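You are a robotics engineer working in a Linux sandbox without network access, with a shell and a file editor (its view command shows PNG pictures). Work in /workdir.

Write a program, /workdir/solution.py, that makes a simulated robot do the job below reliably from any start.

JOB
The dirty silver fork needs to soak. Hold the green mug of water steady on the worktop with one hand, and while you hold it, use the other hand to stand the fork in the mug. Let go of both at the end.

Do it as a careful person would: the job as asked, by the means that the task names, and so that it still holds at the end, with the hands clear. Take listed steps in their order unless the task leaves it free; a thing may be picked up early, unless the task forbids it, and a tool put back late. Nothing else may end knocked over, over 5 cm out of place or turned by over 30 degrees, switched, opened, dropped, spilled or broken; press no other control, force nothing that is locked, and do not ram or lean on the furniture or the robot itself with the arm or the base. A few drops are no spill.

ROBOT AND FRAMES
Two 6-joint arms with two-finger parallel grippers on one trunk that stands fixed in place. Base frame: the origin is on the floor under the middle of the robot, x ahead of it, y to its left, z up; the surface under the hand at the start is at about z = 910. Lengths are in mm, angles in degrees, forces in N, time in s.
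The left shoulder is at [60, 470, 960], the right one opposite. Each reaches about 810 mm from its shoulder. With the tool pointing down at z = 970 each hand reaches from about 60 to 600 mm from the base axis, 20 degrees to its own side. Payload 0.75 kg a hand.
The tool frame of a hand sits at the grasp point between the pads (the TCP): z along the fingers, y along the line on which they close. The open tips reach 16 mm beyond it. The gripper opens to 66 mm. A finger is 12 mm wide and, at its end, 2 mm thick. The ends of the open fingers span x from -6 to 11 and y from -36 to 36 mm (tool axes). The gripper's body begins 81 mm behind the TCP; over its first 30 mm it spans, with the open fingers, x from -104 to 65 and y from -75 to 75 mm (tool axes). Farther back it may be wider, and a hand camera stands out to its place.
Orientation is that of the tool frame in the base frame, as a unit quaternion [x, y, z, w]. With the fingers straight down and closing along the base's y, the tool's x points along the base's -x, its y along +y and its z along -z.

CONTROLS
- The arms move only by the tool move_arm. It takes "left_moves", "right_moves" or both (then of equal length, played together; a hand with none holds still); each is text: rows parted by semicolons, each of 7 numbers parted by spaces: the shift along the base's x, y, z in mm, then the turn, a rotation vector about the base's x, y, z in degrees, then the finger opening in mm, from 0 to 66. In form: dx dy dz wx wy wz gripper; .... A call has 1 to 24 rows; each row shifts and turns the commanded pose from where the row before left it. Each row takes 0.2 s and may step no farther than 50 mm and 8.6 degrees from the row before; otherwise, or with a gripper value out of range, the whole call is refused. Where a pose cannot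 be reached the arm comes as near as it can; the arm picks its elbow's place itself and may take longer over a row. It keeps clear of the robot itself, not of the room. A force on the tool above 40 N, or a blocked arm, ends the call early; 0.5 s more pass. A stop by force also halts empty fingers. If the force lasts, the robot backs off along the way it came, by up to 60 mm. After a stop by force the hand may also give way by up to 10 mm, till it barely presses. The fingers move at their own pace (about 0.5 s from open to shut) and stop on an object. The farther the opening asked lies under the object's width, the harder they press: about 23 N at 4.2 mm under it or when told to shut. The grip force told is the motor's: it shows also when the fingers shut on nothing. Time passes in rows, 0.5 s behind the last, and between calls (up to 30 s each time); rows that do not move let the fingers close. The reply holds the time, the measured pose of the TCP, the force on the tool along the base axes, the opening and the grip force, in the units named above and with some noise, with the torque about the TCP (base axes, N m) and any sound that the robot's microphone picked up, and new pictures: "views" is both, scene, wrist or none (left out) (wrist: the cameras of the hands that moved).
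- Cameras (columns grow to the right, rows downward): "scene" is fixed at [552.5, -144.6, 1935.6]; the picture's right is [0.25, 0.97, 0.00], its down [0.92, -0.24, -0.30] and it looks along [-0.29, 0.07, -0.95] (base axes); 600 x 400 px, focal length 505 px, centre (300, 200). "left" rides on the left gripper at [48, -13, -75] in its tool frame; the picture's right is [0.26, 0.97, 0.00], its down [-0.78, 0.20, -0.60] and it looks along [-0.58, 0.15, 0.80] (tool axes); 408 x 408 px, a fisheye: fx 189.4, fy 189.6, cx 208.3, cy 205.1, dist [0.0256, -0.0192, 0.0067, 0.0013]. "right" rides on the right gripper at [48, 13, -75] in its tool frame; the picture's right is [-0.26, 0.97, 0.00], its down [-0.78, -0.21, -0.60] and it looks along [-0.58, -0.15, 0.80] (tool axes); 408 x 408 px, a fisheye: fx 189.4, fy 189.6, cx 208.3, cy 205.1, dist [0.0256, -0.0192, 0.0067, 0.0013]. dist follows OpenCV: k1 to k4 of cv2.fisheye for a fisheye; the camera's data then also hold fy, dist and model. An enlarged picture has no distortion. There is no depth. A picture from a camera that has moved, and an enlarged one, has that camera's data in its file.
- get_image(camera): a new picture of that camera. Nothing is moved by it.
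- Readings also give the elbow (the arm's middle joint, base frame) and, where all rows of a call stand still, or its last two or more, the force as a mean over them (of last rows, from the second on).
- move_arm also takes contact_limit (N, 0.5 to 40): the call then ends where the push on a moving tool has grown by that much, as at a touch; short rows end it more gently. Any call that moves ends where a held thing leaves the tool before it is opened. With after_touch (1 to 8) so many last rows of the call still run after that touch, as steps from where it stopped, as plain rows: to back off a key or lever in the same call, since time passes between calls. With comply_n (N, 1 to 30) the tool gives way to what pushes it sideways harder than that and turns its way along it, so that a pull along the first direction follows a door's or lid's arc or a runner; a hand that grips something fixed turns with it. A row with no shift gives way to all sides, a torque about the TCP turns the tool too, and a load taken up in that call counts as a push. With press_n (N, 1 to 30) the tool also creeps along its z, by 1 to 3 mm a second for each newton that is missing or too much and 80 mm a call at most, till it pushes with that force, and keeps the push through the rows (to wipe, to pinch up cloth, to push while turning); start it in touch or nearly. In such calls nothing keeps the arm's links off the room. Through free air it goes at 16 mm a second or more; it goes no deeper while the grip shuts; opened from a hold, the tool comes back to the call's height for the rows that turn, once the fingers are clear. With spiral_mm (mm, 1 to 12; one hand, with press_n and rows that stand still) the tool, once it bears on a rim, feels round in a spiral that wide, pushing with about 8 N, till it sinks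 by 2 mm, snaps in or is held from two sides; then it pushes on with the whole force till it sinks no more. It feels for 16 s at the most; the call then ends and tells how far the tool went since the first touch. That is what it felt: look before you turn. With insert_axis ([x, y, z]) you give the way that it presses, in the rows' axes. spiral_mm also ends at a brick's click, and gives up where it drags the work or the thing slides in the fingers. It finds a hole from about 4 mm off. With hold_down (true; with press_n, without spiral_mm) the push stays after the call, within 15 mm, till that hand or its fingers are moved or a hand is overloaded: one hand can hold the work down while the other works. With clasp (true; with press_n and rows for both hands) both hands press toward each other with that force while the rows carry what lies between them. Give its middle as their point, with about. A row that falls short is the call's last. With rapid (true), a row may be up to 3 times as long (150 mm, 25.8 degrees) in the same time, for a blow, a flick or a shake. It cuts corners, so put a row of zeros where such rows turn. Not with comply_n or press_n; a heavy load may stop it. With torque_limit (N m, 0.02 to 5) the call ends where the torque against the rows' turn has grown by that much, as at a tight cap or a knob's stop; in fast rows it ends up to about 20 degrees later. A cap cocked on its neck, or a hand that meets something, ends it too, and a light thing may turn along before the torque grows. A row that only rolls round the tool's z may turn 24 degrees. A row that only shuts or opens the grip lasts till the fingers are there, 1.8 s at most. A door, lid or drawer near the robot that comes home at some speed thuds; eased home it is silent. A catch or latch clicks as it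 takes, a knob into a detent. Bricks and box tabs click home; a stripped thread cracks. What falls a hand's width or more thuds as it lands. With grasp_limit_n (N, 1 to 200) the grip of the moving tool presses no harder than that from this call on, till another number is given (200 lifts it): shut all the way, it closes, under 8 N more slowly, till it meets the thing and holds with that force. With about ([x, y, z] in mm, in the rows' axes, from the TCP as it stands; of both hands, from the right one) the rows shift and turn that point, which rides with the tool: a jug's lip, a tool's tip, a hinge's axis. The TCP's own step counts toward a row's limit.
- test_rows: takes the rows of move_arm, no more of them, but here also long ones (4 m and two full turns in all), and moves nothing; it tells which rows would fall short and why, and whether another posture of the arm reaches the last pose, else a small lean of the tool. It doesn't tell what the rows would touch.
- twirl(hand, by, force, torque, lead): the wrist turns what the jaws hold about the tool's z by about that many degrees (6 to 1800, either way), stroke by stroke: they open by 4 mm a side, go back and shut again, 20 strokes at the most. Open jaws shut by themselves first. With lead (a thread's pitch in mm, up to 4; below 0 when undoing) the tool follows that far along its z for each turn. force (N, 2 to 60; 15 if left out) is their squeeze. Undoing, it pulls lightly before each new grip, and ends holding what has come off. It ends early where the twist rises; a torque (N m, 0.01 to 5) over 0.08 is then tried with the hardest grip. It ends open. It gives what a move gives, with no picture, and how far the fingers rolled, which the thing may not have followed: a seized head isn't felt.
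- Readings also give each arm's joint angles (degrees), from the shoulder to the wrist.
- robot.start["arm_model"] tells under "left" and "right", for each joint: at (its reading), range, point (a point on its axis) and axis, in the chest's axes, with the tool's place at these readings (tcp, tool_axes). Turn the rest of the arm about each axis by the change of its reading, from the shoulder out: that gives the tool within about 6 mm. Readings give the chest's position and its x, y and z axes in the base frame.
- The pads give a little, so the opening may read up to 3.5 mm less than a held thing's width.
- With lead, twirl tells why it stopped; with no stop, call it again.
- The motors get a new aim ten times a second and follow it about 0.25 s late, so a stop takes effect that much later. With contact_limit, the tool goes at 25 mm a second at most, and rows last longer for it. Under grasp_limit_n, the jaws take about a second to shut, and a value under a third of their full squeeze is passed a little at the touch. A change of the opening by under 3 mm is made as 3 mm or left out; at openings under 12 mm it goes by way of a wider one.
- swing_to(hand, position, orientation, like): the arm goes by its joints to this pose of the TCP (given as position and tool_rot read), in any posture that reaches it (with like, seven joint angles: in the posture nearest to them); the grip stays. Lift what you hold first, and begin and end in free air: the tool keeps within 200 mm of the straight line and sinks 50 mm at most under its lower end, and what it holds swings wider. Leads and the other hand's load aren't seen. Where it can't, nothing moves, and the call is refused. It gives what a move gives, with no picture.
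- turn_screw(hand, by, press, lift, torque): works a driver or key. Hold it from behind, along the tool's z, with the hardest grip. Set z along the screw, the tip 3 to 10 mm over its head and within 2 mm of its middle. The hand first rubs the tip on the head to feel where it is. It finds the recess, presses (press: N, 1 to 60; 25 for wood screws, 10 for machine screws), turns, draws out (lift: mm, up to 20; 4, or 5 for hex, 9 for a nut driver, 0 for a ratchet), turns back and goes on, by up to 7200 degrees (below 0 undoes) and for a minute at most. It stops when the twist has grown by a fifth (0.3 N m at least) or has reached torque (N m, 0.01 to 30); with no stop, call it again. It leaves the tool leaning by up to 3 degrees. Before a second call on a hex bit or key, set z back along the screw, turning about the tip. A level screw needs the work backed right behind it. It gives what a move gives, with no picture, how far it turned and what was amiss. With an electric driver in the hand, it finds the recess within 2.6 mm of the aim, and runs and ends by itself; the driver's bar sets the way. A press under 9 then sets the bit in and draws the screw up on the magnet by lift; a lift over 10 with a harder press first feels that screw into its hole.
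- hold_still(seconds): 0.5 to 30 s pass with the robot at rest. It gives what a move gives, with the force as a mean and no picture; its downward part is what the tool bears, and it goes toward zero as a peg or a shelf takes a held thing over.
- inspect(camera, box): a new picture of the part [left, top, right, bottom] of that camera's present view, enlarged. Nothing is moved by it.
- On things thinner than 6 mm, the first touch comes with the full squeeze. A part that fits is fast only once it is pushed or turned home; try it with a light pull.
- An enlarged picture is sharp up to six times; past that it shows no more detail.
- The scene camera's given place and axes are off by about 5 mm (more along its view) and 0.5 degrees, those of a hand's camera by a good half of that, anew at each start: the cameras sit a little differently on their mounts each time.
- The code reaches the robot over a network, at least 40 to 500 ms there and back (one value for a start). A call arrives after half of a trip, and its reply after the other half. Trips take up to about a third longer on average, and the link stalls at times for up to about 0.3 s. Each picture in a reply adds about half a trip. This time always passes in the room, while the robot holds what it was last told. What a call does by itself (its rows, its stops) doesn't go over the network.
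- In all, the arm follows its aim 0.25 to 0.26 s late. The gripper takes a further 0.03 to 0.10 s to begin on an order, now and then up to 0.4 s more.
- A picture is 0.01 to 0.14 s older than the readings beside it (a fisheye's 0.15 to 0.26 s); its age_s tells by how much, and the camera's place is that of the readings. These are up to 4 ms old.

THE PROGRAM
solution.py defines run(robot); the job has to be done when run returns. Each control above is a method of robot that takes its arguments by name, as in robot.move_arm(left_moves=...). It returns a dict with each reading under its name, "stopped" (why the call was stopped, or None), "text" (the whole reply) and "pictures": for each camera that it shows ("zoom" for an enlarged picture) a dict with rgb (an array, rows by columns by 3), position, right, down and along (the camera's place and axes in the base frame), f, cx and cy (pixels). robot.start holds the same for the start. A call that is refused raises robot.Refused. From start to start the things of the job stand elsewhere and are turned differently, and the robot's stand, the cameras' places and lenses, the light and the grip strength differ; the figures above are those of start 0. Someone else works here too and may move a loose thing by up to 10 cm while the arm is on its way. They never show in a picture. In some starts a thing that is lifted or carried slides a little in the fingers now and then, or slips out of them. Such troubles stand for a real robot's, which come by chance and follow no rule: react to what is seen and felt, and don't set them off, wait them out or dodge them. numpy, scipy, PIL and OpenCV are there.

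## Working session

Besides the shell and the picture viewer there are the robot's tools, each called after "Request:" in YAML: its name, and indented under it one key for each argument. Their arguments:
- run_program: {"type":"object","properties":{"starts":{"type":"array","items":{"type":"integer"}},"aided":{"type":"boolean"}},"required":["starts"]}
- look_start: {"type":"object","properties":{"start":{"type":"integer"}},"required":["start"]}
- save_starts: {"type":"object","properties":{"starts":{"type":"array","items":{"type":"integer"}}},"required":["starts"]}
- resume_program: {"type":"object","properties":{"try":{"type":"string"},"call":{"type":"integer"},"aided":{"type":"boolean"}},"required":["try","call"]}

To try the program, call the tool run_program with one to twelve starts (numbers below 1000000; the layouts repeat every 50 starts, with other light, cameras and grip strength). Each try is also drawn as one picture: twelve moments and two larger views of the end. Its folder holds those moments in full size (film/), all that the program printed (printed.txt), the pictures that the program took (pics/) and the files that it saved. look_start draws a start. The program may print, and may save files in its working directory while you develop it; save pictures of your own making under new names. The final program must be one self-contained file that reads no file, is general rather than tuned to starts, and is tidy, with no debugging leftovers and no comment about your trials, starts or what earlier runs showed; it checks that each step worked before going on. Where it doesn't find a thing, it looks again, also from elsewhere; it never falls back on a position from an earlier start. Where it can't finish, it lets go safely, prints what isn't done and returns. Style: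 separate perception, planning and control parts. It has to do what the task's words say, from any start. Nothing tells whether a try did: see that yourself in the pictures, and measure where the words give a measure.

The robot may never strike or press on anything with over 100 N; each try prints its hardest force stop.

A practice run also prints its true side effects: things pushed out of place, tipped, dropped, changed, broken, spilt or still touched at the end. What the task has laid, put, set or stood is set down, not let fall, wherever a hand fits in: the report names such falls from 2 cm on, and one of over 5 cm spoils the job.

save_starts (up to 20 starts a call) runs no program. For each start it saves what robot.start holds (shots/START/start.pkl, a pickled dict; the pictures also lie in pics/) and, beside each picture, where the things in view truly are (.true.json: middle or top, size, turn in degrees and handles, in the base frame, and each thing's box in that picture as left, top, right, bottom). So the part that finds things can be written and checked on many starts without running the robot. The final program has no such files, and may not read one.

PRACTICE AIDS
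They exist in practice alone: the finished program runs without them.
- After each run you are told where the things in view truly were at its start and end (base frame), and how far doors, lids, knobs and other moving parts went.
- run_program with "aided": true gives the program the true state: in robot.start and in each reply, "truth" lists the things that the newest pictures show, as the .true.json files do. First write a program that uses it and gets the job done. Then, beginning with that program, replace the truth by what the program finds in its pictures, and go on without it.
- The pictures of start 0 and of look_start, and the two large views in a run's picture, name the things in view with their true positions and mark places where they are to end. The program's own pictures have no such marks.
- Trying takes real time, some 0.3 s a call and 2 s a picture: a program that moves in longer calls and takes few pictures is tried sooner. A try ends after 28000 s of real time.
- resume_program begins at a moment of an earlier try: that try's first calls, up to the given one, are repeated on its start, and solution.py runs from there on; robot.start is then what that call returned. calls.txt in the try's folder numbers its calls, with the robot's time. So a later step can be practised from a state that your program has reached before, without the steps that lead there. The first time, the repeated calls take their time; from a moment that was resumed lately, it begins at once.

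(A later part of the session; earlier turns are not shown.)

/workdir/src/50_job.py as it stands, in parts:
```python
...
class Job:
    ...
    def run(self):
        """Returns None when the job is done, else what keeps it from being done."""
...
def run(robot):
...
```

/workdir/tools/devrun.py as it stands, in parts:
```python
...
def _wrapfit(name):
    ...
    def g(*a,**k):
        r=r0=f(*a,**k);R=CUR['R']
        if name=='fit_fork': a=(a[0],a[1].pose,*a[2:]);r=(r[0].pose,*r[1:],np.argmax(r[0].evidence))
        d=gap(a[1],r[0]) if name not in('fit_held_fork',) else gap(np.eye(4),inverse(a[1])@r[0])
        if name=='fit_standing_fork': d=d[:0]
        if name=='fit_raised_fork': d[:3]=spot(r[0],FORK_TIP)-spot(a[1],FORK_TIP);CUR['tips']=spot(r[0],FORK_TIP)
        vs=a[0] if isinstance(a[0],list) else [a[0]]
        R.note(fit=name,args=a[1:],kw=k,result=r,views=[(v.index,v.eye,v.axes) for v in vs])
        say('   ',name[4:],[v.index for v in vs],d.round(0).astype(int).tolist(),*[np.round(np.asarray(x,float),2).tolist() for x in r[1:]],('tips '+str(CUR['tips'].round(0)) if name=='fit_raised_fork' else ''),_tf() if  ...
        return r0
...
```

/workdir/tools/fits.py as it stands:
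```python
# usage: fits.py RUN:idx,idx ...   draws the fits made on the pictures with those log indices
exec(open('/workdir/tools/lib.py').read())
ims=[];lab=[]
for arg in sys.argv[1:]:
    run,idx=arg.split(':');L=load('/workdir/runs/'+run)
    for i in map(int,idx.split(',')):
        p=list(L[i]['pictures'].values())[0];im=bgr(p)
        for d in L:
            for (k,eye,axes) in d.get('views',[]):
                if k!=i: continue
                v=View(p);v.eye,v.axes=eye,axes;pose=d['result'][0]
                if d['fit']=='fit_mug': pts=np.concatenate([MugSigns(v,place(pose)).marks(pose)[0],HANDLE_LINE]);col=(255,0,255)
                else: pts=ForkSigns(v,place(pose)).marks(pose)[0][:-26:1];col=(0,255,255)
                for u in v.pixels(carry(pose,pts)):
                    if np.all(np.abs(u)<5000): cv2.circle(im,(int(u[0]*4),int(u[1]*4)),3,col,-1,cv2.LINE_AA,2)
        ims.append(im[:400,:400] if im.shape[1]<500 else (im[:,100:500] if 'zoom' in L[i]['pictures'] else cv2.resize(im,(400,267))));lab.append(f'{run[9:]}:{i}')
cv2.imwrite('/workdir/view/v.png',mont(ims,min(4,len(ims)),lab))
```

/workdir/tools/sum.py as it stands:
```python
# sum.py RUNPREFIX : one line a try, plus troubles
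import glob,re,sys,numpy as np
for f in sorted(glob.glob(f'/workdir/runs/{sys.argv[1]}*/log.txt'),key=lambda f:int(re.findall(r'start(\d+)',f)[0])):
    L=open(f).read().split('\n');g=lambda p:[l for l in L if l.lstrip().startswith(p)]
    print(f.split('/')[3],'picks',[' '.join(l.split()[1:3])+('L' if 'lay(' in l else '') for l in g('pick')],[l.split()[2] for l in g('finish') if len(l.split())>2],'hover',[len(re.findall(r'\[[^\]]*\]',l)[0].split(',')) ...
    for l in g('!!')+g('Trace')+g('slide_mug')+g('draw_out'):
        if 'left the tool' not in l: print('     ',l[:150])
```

```bash
cd /workdir; python tools/sum.py 031 | cut -c1-170; python /tmp/q.py 31 | sed 's/grip.*| //'
```

```text
031_start60 picks ['5.3 rightL', '0.1 left'] ['H'] hover [3, 6] ['[18.  6. -2.]'] stand [['[0.42]', '[0.11]']] calls 138 real 325 clock 208.5
      draw_out [-41.  15.   0.]
      draw_out [ -2. -22.   0.]
031_start66 picks ['1.4 right'] ['H'] hover [3] ['[-15.  -6.   9.]'] stand [['[0.31]', '[0.81]']] calls 81 real 176 clock 112.8
031_start72 picks ['2.8 rightL', '2.7 rightL', '2.7 rightL', '1.7 right'] ['H'] hover [3] ['[ 10. -14.   3.]'] stand [['[0.34]', '[0.85]']] calls 166 real 341 clock 229.6
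      !! take_fork the fork slipped out of the fingers | F 490 -90 921 y-153 t0 z910 M 317 51 y1
      !! lay_fork the fork slipped out of the fingers | F 495 -93 921 y-166 t0 z910 M 317 51 y1
031_start77 picks ['1.8 right', '1.9 right'] ['H', 'H'] hover [3] ['[-1. -2. -9.]'] stand [['[0.42]', '[0.77]']] calls 115 real 246 clock 158.2
031_start78 picks ['2.6 rightL', '2.5 rightL', '0.4 left'] ['H'] hover [3] ['[-13.   4.   5.]'] stand [['[0.4]', '[0.88]']] calls 150 real 311 clock 218.4
      !! lay_fork the fork slipped out of the fingers | F 437 -220 921 y34 t0 z910 M 593 -26 y-89
031_start79 picks ['4.8 right', '8.2 rightL', '5.1 rightL', '0.1 left'] ['H'] hover [3] ['[6. 6. 1.]'] stand [['[0.52]', '[0.07]']] calls 173 real 394 clock 263.5
      !! take_fork the fingers have missed the fork | F 543 -153 921 y82 t0 z910 M 478 87 y-97
      !! lay_fork the fork slipped out of the fingers | F 527 -180 921 y106 t0 z910 M 478 87 y-97
      draw_out [ -1. -22.  -0.]
      draw_out [-6. 21.  0.]
031_start80 picks ['3.8 rightL', '1.8 right'] ['H'] hover [3] ['[ 14. -11.  12.]'] stand [['[0.52]', '[0.07]']] calls 114 real 267 clock 164.2
031_start82 picks ['2.5 left', '2.0 right', '2.0 right'] ['T', 'T'] hover [3, 3, 6] ['[-9. 13. 20.]', '[-5.  6. 20.]'] stand [['[0.37]', '[0.65]']] calls 172 real 370 clo
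      !! take_fork the fork isn't where it was | F 407 -38 921 y-15 t0 z910 M 424 141 y-9
      !! take_fork the fork slipped out of the fingers | F 401 -39 921 y-16 t0 z910 M 424 141 y-9
      !! hold_mug the fingers have missed the mug | F 380 127 1142 y43 t119 z1051 M 418 132 y-22
031_start83 picks ['0.1 right'] ['H'] hover [3] ['[  0. -10.  11.]'] stand [['[0.41]', '[0.83]']] calls 84 real 203 clock 132.2
      draw_out [-38.  22.  -0.]
031_start84 picks ['2.9 rightL', '1.7 right'] ['H'] hover [3, 6] ['[-13.   0.   1.]'] stand [['[0.27, 0.45, 0.47]', '[0.0, 0.04, 0.03]']] calls 119 real 261 clock 155.8
      !! take_fork the fork isn't where it was | F 466 -127 921 y171 t0 z910 M 305 69 y63
      draw_out [-21.   6.   0.]
      draw_out [-22.   3.   0.]
031_start85 picks ['2.3 right', '2.4 right'] ['H'] hover [3] ['[-3. 21.  4.]'] stand [['[0.18, 0.11, 0.17, 0.09, 0.05]', '[0.0, 0.04, 0.0, 0.0, 0.0]']] calls 378 real 700
      !! take_fork the fork slipped out of the fingers | F 511 -130 921 y162 t0 z910 M 501 96 y133
      !! check_end the fork isn't seen to stand in the mug | F 474 103 999 y-1 t62 z908 M 501 96 y133
      !! survey the fork isn't to be seen | F 474 103 999 y-1 t62 z908 M 501 96 y133
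      !! survey the fork isn't to be seen | F 474 103 999 y-1 t62 z908 M 501 96 y133
      !! survey the fork isn't to be seen | F 474 103 999 y-1 t62 z908 M 501 96 y133
      !! survey the fork isn't to be seen | F 474 103 999 y-1 t62 z908 M 501 96 y133
      !! survey the fork isn't to be seen | F 474 103 999 y-1 t62 z908 M 501 96 y133
      !! survey the fork isn't to be seen | F 474 103 999 y-1 t62 z908 M 501 96 y133
031_start86 picks ['1.8 right'] ['H'] hover [3] ['[-11.   1.  -8.]'] stand [['[0.39]', '[0.4]']] calls 86 real 191 clock 130.6
031_start60 r w 14.6 held [-1.  1.  1.] y-3 t0 z910 end [-2.  1.  0.] y-3
031_start66 l w 14.0 held [2. 0. 1.] y-2 t0 z910 end [2. 0. 0.] y-1
031_start72 l w 13.9 held [-1.  1.  1.] y3 t0 z910 end [-1.  1.  0.] y2
031_start77 l w 13.1 held [-0. -1.  0.] y1 t0 z910 end [-1. -1.  0.] y1
031_start78 r w 13.9 held [2. 1. 1.] y-1 t1 z910 end [1. 0. 0.] y-1
031_start79 r w 11.8 held [-1. -0.  0.] y-1 t0 z910 end [-1. -0.  0.] y-1
031_start80 l w 15.8 held [1. 1. 1.] y-4 t0 z910 end [1. 1. 0.] y-4
031_start82 l w 9.6 held [ 6. -3. -1.] y-1 t0 z910 end [-2. -2. -1.] y2
031_start83 l w 12.4 held [-1.  1.  1.] y0 t0 z910 end [0. 1. 0.] y0
031_start84 l w 13.9 held [0. 0. 1.] y-2 t0 z910 end [0. 0. 0.] y-2
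031_start85 l w 14.5 held [0. 1. 1.] y1 t1 z909 end [0. 0. 0.] y0
031_start86 l w 14.5 held [-0.  0.  0.] y-1 t0 z910 end [-0.  0.  0.] y-1
```

```bash
cd /workdir
grep -n "standing_fork" runs/031_start85/log.txt | cut -c1-150; grep -A22 "^finish" runs/031_start82/log.txt | head -14 | cut -c1-130; python - <<'E'
import re,subprocess
l=[l for l in open('/workdir/runs/031_start85/log.txt') if 'standing_fork' in l][-1]
idx=re.findall(r'\[([^\]]*)\]',l)[0].replace(' ','').split(',')
subprocess.run(['python','/workdir/tools/fits.py','031_start85:'+','.join(idx[:4])])
E
```

```text
44:    standing_fork [108] [] [0.25] [0.0]  | F 474 103 999 y-1 t62 z908 M 501 96 y133
47:    standing_fork [108, 112, 115] [] [0.16, -0.02, -0.0] [-0.0, 0.0, 0.0]  | F 474 103 999 y-1 t62 z908 M 501 96 y133
50:    standing_fork [108, 112, 115, 120, 123] [] [0.18, 0.11, 0.17, 0.09, 0.05] [0.0, 0.04, 0.0, 0.0, 0.0]  | F 474 103 999 y-1 t62 z908 M 501 96 y13
finish 1.9 T facing -135
    held_fork [80] [-1, 0, 1, -1, 5, 0] 0.72 0.69  
    mug [84] [0, 0, 0, 0, 0, 0] 0.6 1.13  
    mug [87] [18, -6, 16, 0, -2, 1] 0.49 1.57  
    mug [90] [4, -7, 6, -3, -2, 1] 0.37 1.62  
    mug [92] [0, 0, 0, 0, 0, -1] 0.65 1.06  
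    raised_fork [84, 87, 90] [-9, 13, 20, 0, -1, -1] [0.53, 0.42, -0.03] [0.4, 0.05, 0.0] tips [ 409.  154. 1056.] | F 381 128 114
approach_mug err [-9. 13. 20.]
    mug [96] [2, 2, 0, 1, -2, 4] 0.44 1.07  
!! hold_mug the fingers have missed the mug | F 380 127 1142 y43 t119 z1051 M 418 132 y-22
    mug [107] [-42, 23, 0, 0, 0, -21] 0.56 1.02  
find_mug_again (409 134 910 y-21) | F 380 127 1142 y43 t119 z1052 M 410 132 y-19
finish 1.7 T facing -135
    held_fork [109] [0, 0, 1, 0, 1, 0] 0.76 0.74  
```

View /workdir/view/v.png

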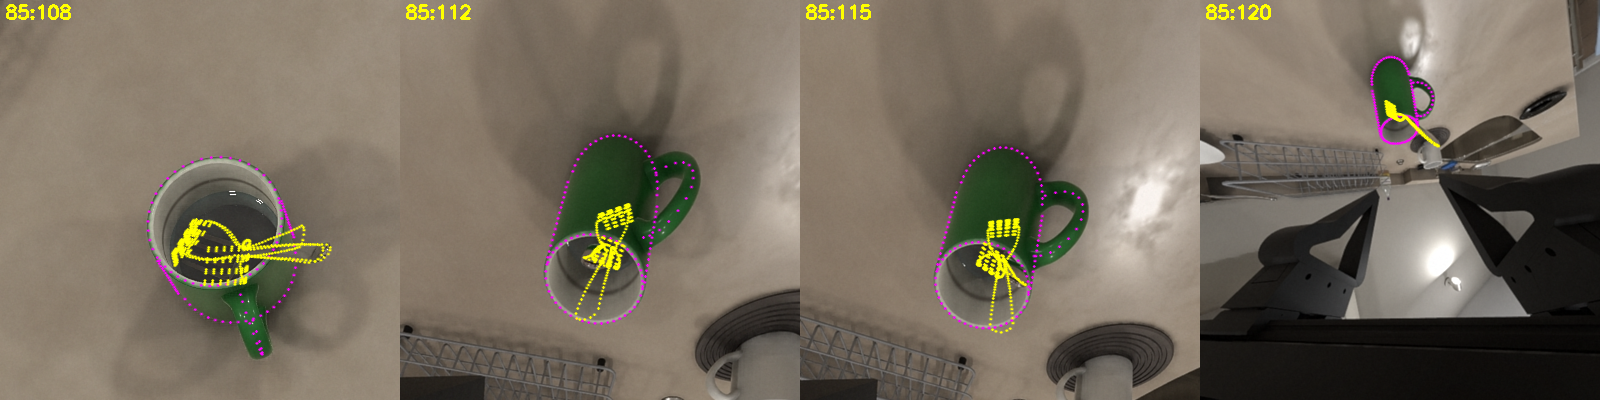

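```bash
cd /workdir && wc -l src/*.py && ls runs | tail -20
```

```text
  206 src/00_head.py
  273 src/10_see.py
  113 src/12_map.py
   99 src/20_eyes.py
  115 src/30_kin.py
  341 src/31_plan.py
  127 src/40_control.py
  325 src/50_job.py
 1599 total
030_start67
030_start68
030_start70
030_start71
030_start72
030_start74
030_start76
030_start77
031_start60
031_start66
031_start72
031_start77
031_start78
031_start79
031_start80
031_start82
031_start83
031_start84
031_start85
031_start86
```

```bash
cd /workdir && cat src/50_job.py
```

```text
# ======================================================================================
# The job
# ======================================================================================

class Trouble(Exception):
    """A step hasn't worked; the job is taken up again with a fresh look."""


class Slip(Trouble):
    """The fork has left the fingers; it is picked up again."""


def need(result, trouble):
    if result is None or isinstance(result, (bool, np.bool_)) and not result:
        raise Trouble(trouble)
    return result


def apart(first, second):
    return np.linalg.norm(place(first) - place(second))


class Job:
    PATIENCE, MOST_PICKS = 6, 18
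    LOOKOUTS = ((320, 440, 330, 27, 45), (380, 170, 290, 12, 60), (230, 600, 300, 12, 60))
    FORK_WIDTHS, MUG_WIDTHS = (0.9, 16.0), (1.5, 24.0)
    AWKWARD = 7.0
    FORK_GRIP, MUG_GRIP = 200, 12

    def __init__(self, robot):
        self.robot, self.planner = robot, Planner(robot.start)
        self.arms = {hand: Arm(robot, self.planner.arms[hand]) for hand in HANDS}
        self.eyes = Eyes(robot, self.arms)
        self.mug = None         # where the mug stands
        self.carrier = None     # the arm that has the fork,
        self.held = None        # the fork's pose in its tool,
        self.taken_at = None    # and that tool's pose when it took the fork
        self.picks, self.mug_slid = 0, False
        self.fork_in_mug = False
        self.ways_out = {}      # for an arm that is close to a thing: its opening and the poses that lead away

    def run(self):
        """Returns None when the job is done, else what keeps it from being done."""
        troubles = Counter()
        while self.carrier or self.fork_in_mug or self.picks < self.MOST_PICKS:
            try:
                if self.carrier:
                    self.stand_fork()
                elif self.fork_in_mug:
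                    return self.check_end()
                else:
                    self.fetch_fork()
            except (Trouble, self.robot.Refused) as trouble:
                troubles[str(trouble)] += 1
                if troubles[str(trouble)] > 1:
                    self.planner.shunned += [arm.pose for arm in self.arms.values()]
                self.get_clear()
                if troubles[str(trouble)] >= self.PATIENCE and not isinstance(trouble, Slip):
                    return str(trouble)
        return "no grip on the fork has served"

    # ---- Moving about ----

    def check(self, arm, stopped):
        """Raise if the move was stopped, or if it has lost the fork."""
        if arm is self.carrier and arm.width < self.FORK_WIDTHS[0]:
            self.carrier = None
            raise Slip("the fork slipped out of the fingers")
        need(not stopped, f"the {arm.hand} arm was stopped")

    def go(self, arm, goal, pace=15.0, within=3.5):
        self.check(arm, arm.go(goal, pace, within))
        if apart(arm.pose, goal) > within + 10:
            if arm.spare_reach < 15:
                arm.kinematics.reserve += 10
            raise Trouble(f"the {arm.hand} arm fell short")

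    def travel(self, arm, goal):
        """Take the arm to a far pose, round whatever is known to be in the way."""
        if np.abs(gap(arm.pose, goal)).max() < 12:
            return
        beside = self.arms[other(arm.hand)]
        others = beside.balls(self.held if beside is self.carrier else None)
        if self.fork_in_mug:
            others = np.concatenate([others, leaning_balls(self.mug)])
        path = self.planner.route(arm.hand, arm.q, arm.kinematics.solve(goal)[0], arm.width, self.mug, others,
                                  self.held if arm is self.carrier else None)
        self.check(arm, arm.follow(path))
        if apart(arm.pose, goal) > 8:
            self.go(arm, goal, within=8)

    def park(self, arm, lookout_number=0):
        if arm is not self.carrier:
            arm.opening = OPEN
        self.travel(arm, lookout(arm.hand, *self.LOOKOUTS[lookout_number]))

    def leave(self, arm):
        """Take an arm away from the thing that it is close to, letting go of all but the carried fork."""
        opening, poses = self.ways_out.pop(arm.hand, (None, ()))
        if opening and arm is not self.carrier:
            arm.grip(opening)
        for pose in poses:
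            arm.go(pose, pace=10, within=8, tries=2)

    def get_clear(self):
        for hand in reversed(list(self.ways_out)):
            self.leave(self.arms[hand])

    # ---- Looking round ----

    def look_round(self, lookout_number):
        for arm in self.arms.values():
            self.park(arm, lookout_number)
        return {camera: self.eyes.picture(camera) for camera in ("scene",) + HANDS}

    def survey(self):
        """Find the mug and the fork, with the arms out of the way, and map what else is there."""
        mug = fork = None
        for number in range(len(self.LOOKOUTS)):
            views = self.look_round(number)
            mug = self.eyes.find_mug(views) if mug is None else mug
            fork = None if mug is None else self.eyes.find_fork(views, mug)
            if fork is not None:
                break
        self.mug = need(mug, "the mug isn't to be seen")
        need(fork, "the fork isn't to be seen")
        robot = np.concatenate([arm.balls() for arm in self.arms.values()])
        self.planner.worktop = Worktop(views.values(), robot, mug, fork.pose)
        return fork

    def find_mug_again(self):
        """Find the mug, which may have been moved; from the lookouts if the scene camera doesn't show it."""
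        mug = self.eyes.find_mug({"scene": self.eyes.picture("scene")})
        for number in range(len(self.LOOKOUTS)):
            if mug is None:
                mug = self.eyes.find_mug(self.look_round(number))
        self.mug = need(mug, "the mug isn't to be seen")

    # ---- The fork ----

    def fetch_fork(self):
        fork = self.survey()
        pick = self.planner.pick(fork, self.mug)
        if not self.mug_slid and (pick is None or pick.cost > self.AWKWARD):
            slide = self.planner.slide(fork, self.mug)
            if slide and (pick is None or slide.cost < pick.cost - 1.5):
                return self.slide_mug(self.arms[slide.hand], slide)
        need(pick, "no grip on the fork lets it be stood in the mug")
        self.picks += 1
        self.take_fork(self.arms[pick.hand], fork, pick.grip)
        if pick.lay_at is not None:
            self.lay_fork(pick.lay_at @ pick.grip)

    def look_at_fork(self, arm, fork, doubt):
        seen = self.eyes.fork_from_hand(arm.hand, fork, doubt)
        need(seen is not None and apart(seen.footprint, fork.footprint) < 48 * doubt, "the fork isn't where it was")
        return seen

    def take_fork(self, arm, fork, grip):
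        draw = self.planner.draw_out(arm.hand, fork, grip, self.mug)
        self.travel(arm, backed_off(fork.footprint @ grip))
        fork = self.look_at_fork(arm, fork, 1.0)
        arm.opening = FORK_OPENING
        self.ways_out[arm.hand] = FORK_OPENING, [shift(45 * Z) @ fork.footprint @ grip]
        self.go(arm, shift(20 * Z) @ fork.footprint @ grip, within=4)
        fork = self.look_at_fork(arm, fork, 0.5)
        tool = fork.footprint @ grip
        self.go(arm, shift(9 * Z) @ tool, pace=6, within=4)
        need(arm.touch_down(place(tool)[2] - 22), "the fingers don't find the worktop")
        arm.pinch(self.FORK_GRIP)
        need(self.FORK_WIDTHS[0] < arm.width < self.FORK_WIDTHS[1], "the fingers have missed the fork")
        self.carrier, self.taken_at = arm, arm.pose
        slid = (place(arm.pose) - place(tool)) @ fork.footprint[:3, 0]
        self.held = inverse(shift(slid * X) @ grip) @ fork.lie
        if draw is not None:
            self.taken_at = draw @ self.taken_at
            self.go(arm, shift(5 * Z) @ self.taken_at, pace=8, within=8)
        self.go(arm, shift(40 * Z) @ self.taken_at, pace=8, within=8)
        del self.ways_out[arm.hand]
        self.held = self.eyes.fork_in_hand(arm.hand, self.held)

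    def lay_fork(self, tool):
        arm = self.carrier
        self.travel(arm, shift(45 * Z) @ tool)
        self.ways_out[arm.hand] = FORK_OPENING, [shift(45 * Z) @ tool]
        self.go(arm, shift(22 * Z) @ tool, pace=8, within=5)
        need(arm.touch_down(place(tool)[2] - 25), "the fork doesn't come to rest on the worktop")
        self.carrier = None
        self.leave(arm)

    # ---- The mug ----

    def slide_mug(self, arm, slide):
        self.travel(arm, backed_off(self.mug @ slide.hold))
        self.hold_mug(arm, self.look_at_mug(arm)[0], slide.hold, slide.kind)
        self.mug_slid = True
        goal = shift(slide.offset) @ arm.pose
        self.ways_out[arm.hand] = HOLD_OPENINGS[slide.kind], [backed_off(goal)]
        self.go(arm, goal, pace=4, within=6)
        self.mug = shift(slide.offset) @ self.mug
        self.leave(arm)

    def look_at_mug(self, arm, *also):
        seen, view = self.eyes.mug_near(arm.hand, self.mug, *also)
        need(seen is not None and apart(seen, self.mug) < 45, "the mug isn't where it was")
        return seen, view

    def check_mug(self, *also):
        """Raise if the scene camera shows the mug elsewhere. Returns that view."""
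        seen, view = self.eyes.mug_near("scene", self.mug, *also)
        need(view and (seen is None or apart(seen, self.mug) < 8), "the mug has been moved")
        return view

    def stand_fork(self):
        carrier, holder = self.carrier, self.arms[other(self.carrier.hand)]
        self.fork_in_mug = False
        self.park(holder)
        self.find_mug_again()
        finish = self.planner.finish(carrier.hand, self.held, self.mug, self.planner.holds(holder.hand, self.mug))
        if finish is None:
            self.lay_fork(self.taken_at)
            raise Trouble("the fork can't be stood in the mug with this grip")
        self.travel(carrier, self.carrying(finish, DEPTH + HOVER, place(self.mug)))
        self.held = self.eyes.fork_in_hand(carrier.hand, self.held)
        self.go(carrier, self.carrying(finish, DEPTH + HOVER, place(self.mug)), within=10)
        self.check(carrier, carrier.rest())

        seen, error = self.approach_mug(holder, finish)
        self.hold_mug(holder, seen, finish.hold, finish.kind)
        self.lower_fork(finish, error)
        self.leave(holder)

    def carrying(self, finish, rise, foot):
        """The carrier's tool pose with the tips so far over the floor of a mug that stands at foot."""
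        return shift(foot) @ fork_on_way(finish.final, rise) @ inverse(self.held)

    def approach_mug(self, holder, finish):
        """Bring the holder up to the mug, looking at the tines from above and from two sides.

        Returns the mug as the holder's readings have it, and how far the tines are from
        where the carrier's readings have them."""
        fork, before = self.carrier.pose @ self.held, backed_off(self.mug @ finish.hold)
        viewpoints = self.planner.viewpoints(holder.hand, self.mug, self.carrier.balls(self.held), before,
                                             not_along=fork[:3, 1])
        views = [self.check_mug(fork_outline(fork, -70))]
        for stations in ([*viewpoints[:1], before], [*viewpoints[1:3], before]):
            for station in stations:
                self.travel(holder, station)
                seen, view = self.look_at_mug(holder, fork_outline(fork, -70))
                views.append(view)
            self.check_mug()
            found = self.eyes.fork_over_mug(views, fork)
            if found is not None:
                error = spot(found, FORK_TIP) - spot(fork, FORK_TIP)
                if np.linalg.norm(error) < 48:
                    return seen, error
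                self.held = inverse(self.carrier.pose) @ found
                raise Trouble("the fork has shifted in the fingers")
        raise Trouble("the tines aren't to be seen over the mug")

    def hold_mug(self, arm, seen, hold, kind):
        arm.opening = HOLD_OPENINGS[kind]
        self.ways_out[arm.hand] = arm.opening, [backed_off(seen @ hold)]
        self.go(arm, backed_off(seen @ hold, 34))
        near = need(self.eyes.mug_near(arm.hand, seen)[0], "the mug isn't where it was")
        need(apart(near @ hold, seen @ hold) < 14, "the mug has been moved")
        self.go(arm, near @ hold, pace=8)
        self.check(arm, arm.rest() or arm.grip(0, rows=6, grasp_limit_n=self.MUG_GRIP))
        need(self.MUG_WIDTHS[0] < arm.width < self.MUG_WIDTHS[1], "the fingers have missed the mug")
        self.ways_out[arm.hand] = HOLD_OPENINGS[kind], [backed_off(arm.pose)]
        above = self.eyes.mug_near("scene", self.mug)[0]
        if above is not None:
            self.mug = above

    def lower_fork(self, finish, error):
        """Lower the fork till its tips rest on the mug's floor, let go, and draw the hand away."""
        arm, foot = self.carrier, place(self.mug) - error
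        self.go(arm, self.carrying(finish, DEPTH + 15, foot), pace=8, within=3)
        self.ways_out[arm.hand] = FORK_OPENING, [self.carrying(finish, DEPTH + HOVER, foot)]
        need(not arm.touch_down(place(self.carrying(finish, DEPTH - 20, foot))[2]), "the tines came down on the rim")
        self.fork_in_mug = True
        self.go(arm, self.carrying(finish, 20, foot), pace=8, within=6)
        need(arm.touch_down(place(self.carrying(finish, -30, foot))[2]), "the tines don't find the mug's floor")
        self.carrier = None
        away = backed_off(arm.pose, 45)
        self.ways_out[arm.hand] = FORK_OPENING, [away, shift(60 * Z) @ away]
        self.leave(arm)

    def check_end(self):
        """Take the hands away and see that the fork stands in the mug: from above, else also from the sides."""
        for arm in self.arms.values():
            self.park(arm)
        self.find_mug_again()
        leaning = leaning_balls(self.mug)
        views = [self.check_mug(leaning[:, :3])]
        stands = self.eyes.fork_stands(views, self.mug)
        for arm in self.arms.values():
            if not stands:
                for station in self.planner.viewpoints(arm.hand, self.mug, leaning, arm.pose, best_slope=75)[:2]:
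                    self.travel(arm, station)
                    views.append(self.look_at_mug(arm, mug_outline(shift(55 * Z) @ self.mug))[1])
                self.park(arm)
                stands = self.eyes.fork_stands(views, self.mug)
        self.fork_in_mug = stands
        need(stands, "the fork isn't seen to stand in the mug")

    def give_up(self):
        """Put the fork back if it is still in a hand, and take both hands away."""
        for step in (lambda: self.carrier and self.lay_fork(self.taken_at), self.get_clear,
                     *(lambda arm=arm: self.park(arm) for arm in self.arms.values())):
            with contextlib.suppress(Trouble, self.robot.Refused):
                step()


def run(robot):
    job = Job(robot)
    try:
        trouble = job.run()
    except (ValueError, IndexError, cv2.error) as error:
        trouble = f"a picture or a plan couldn't be worked out ({error})"
    if trouble:
        job.give_up()
        print(f"Not done: the fork isn't known to stand in the mug, as {trouble}.")
    else:
        print("Done: the fork stands in the mug, and both hands are clear.")
```

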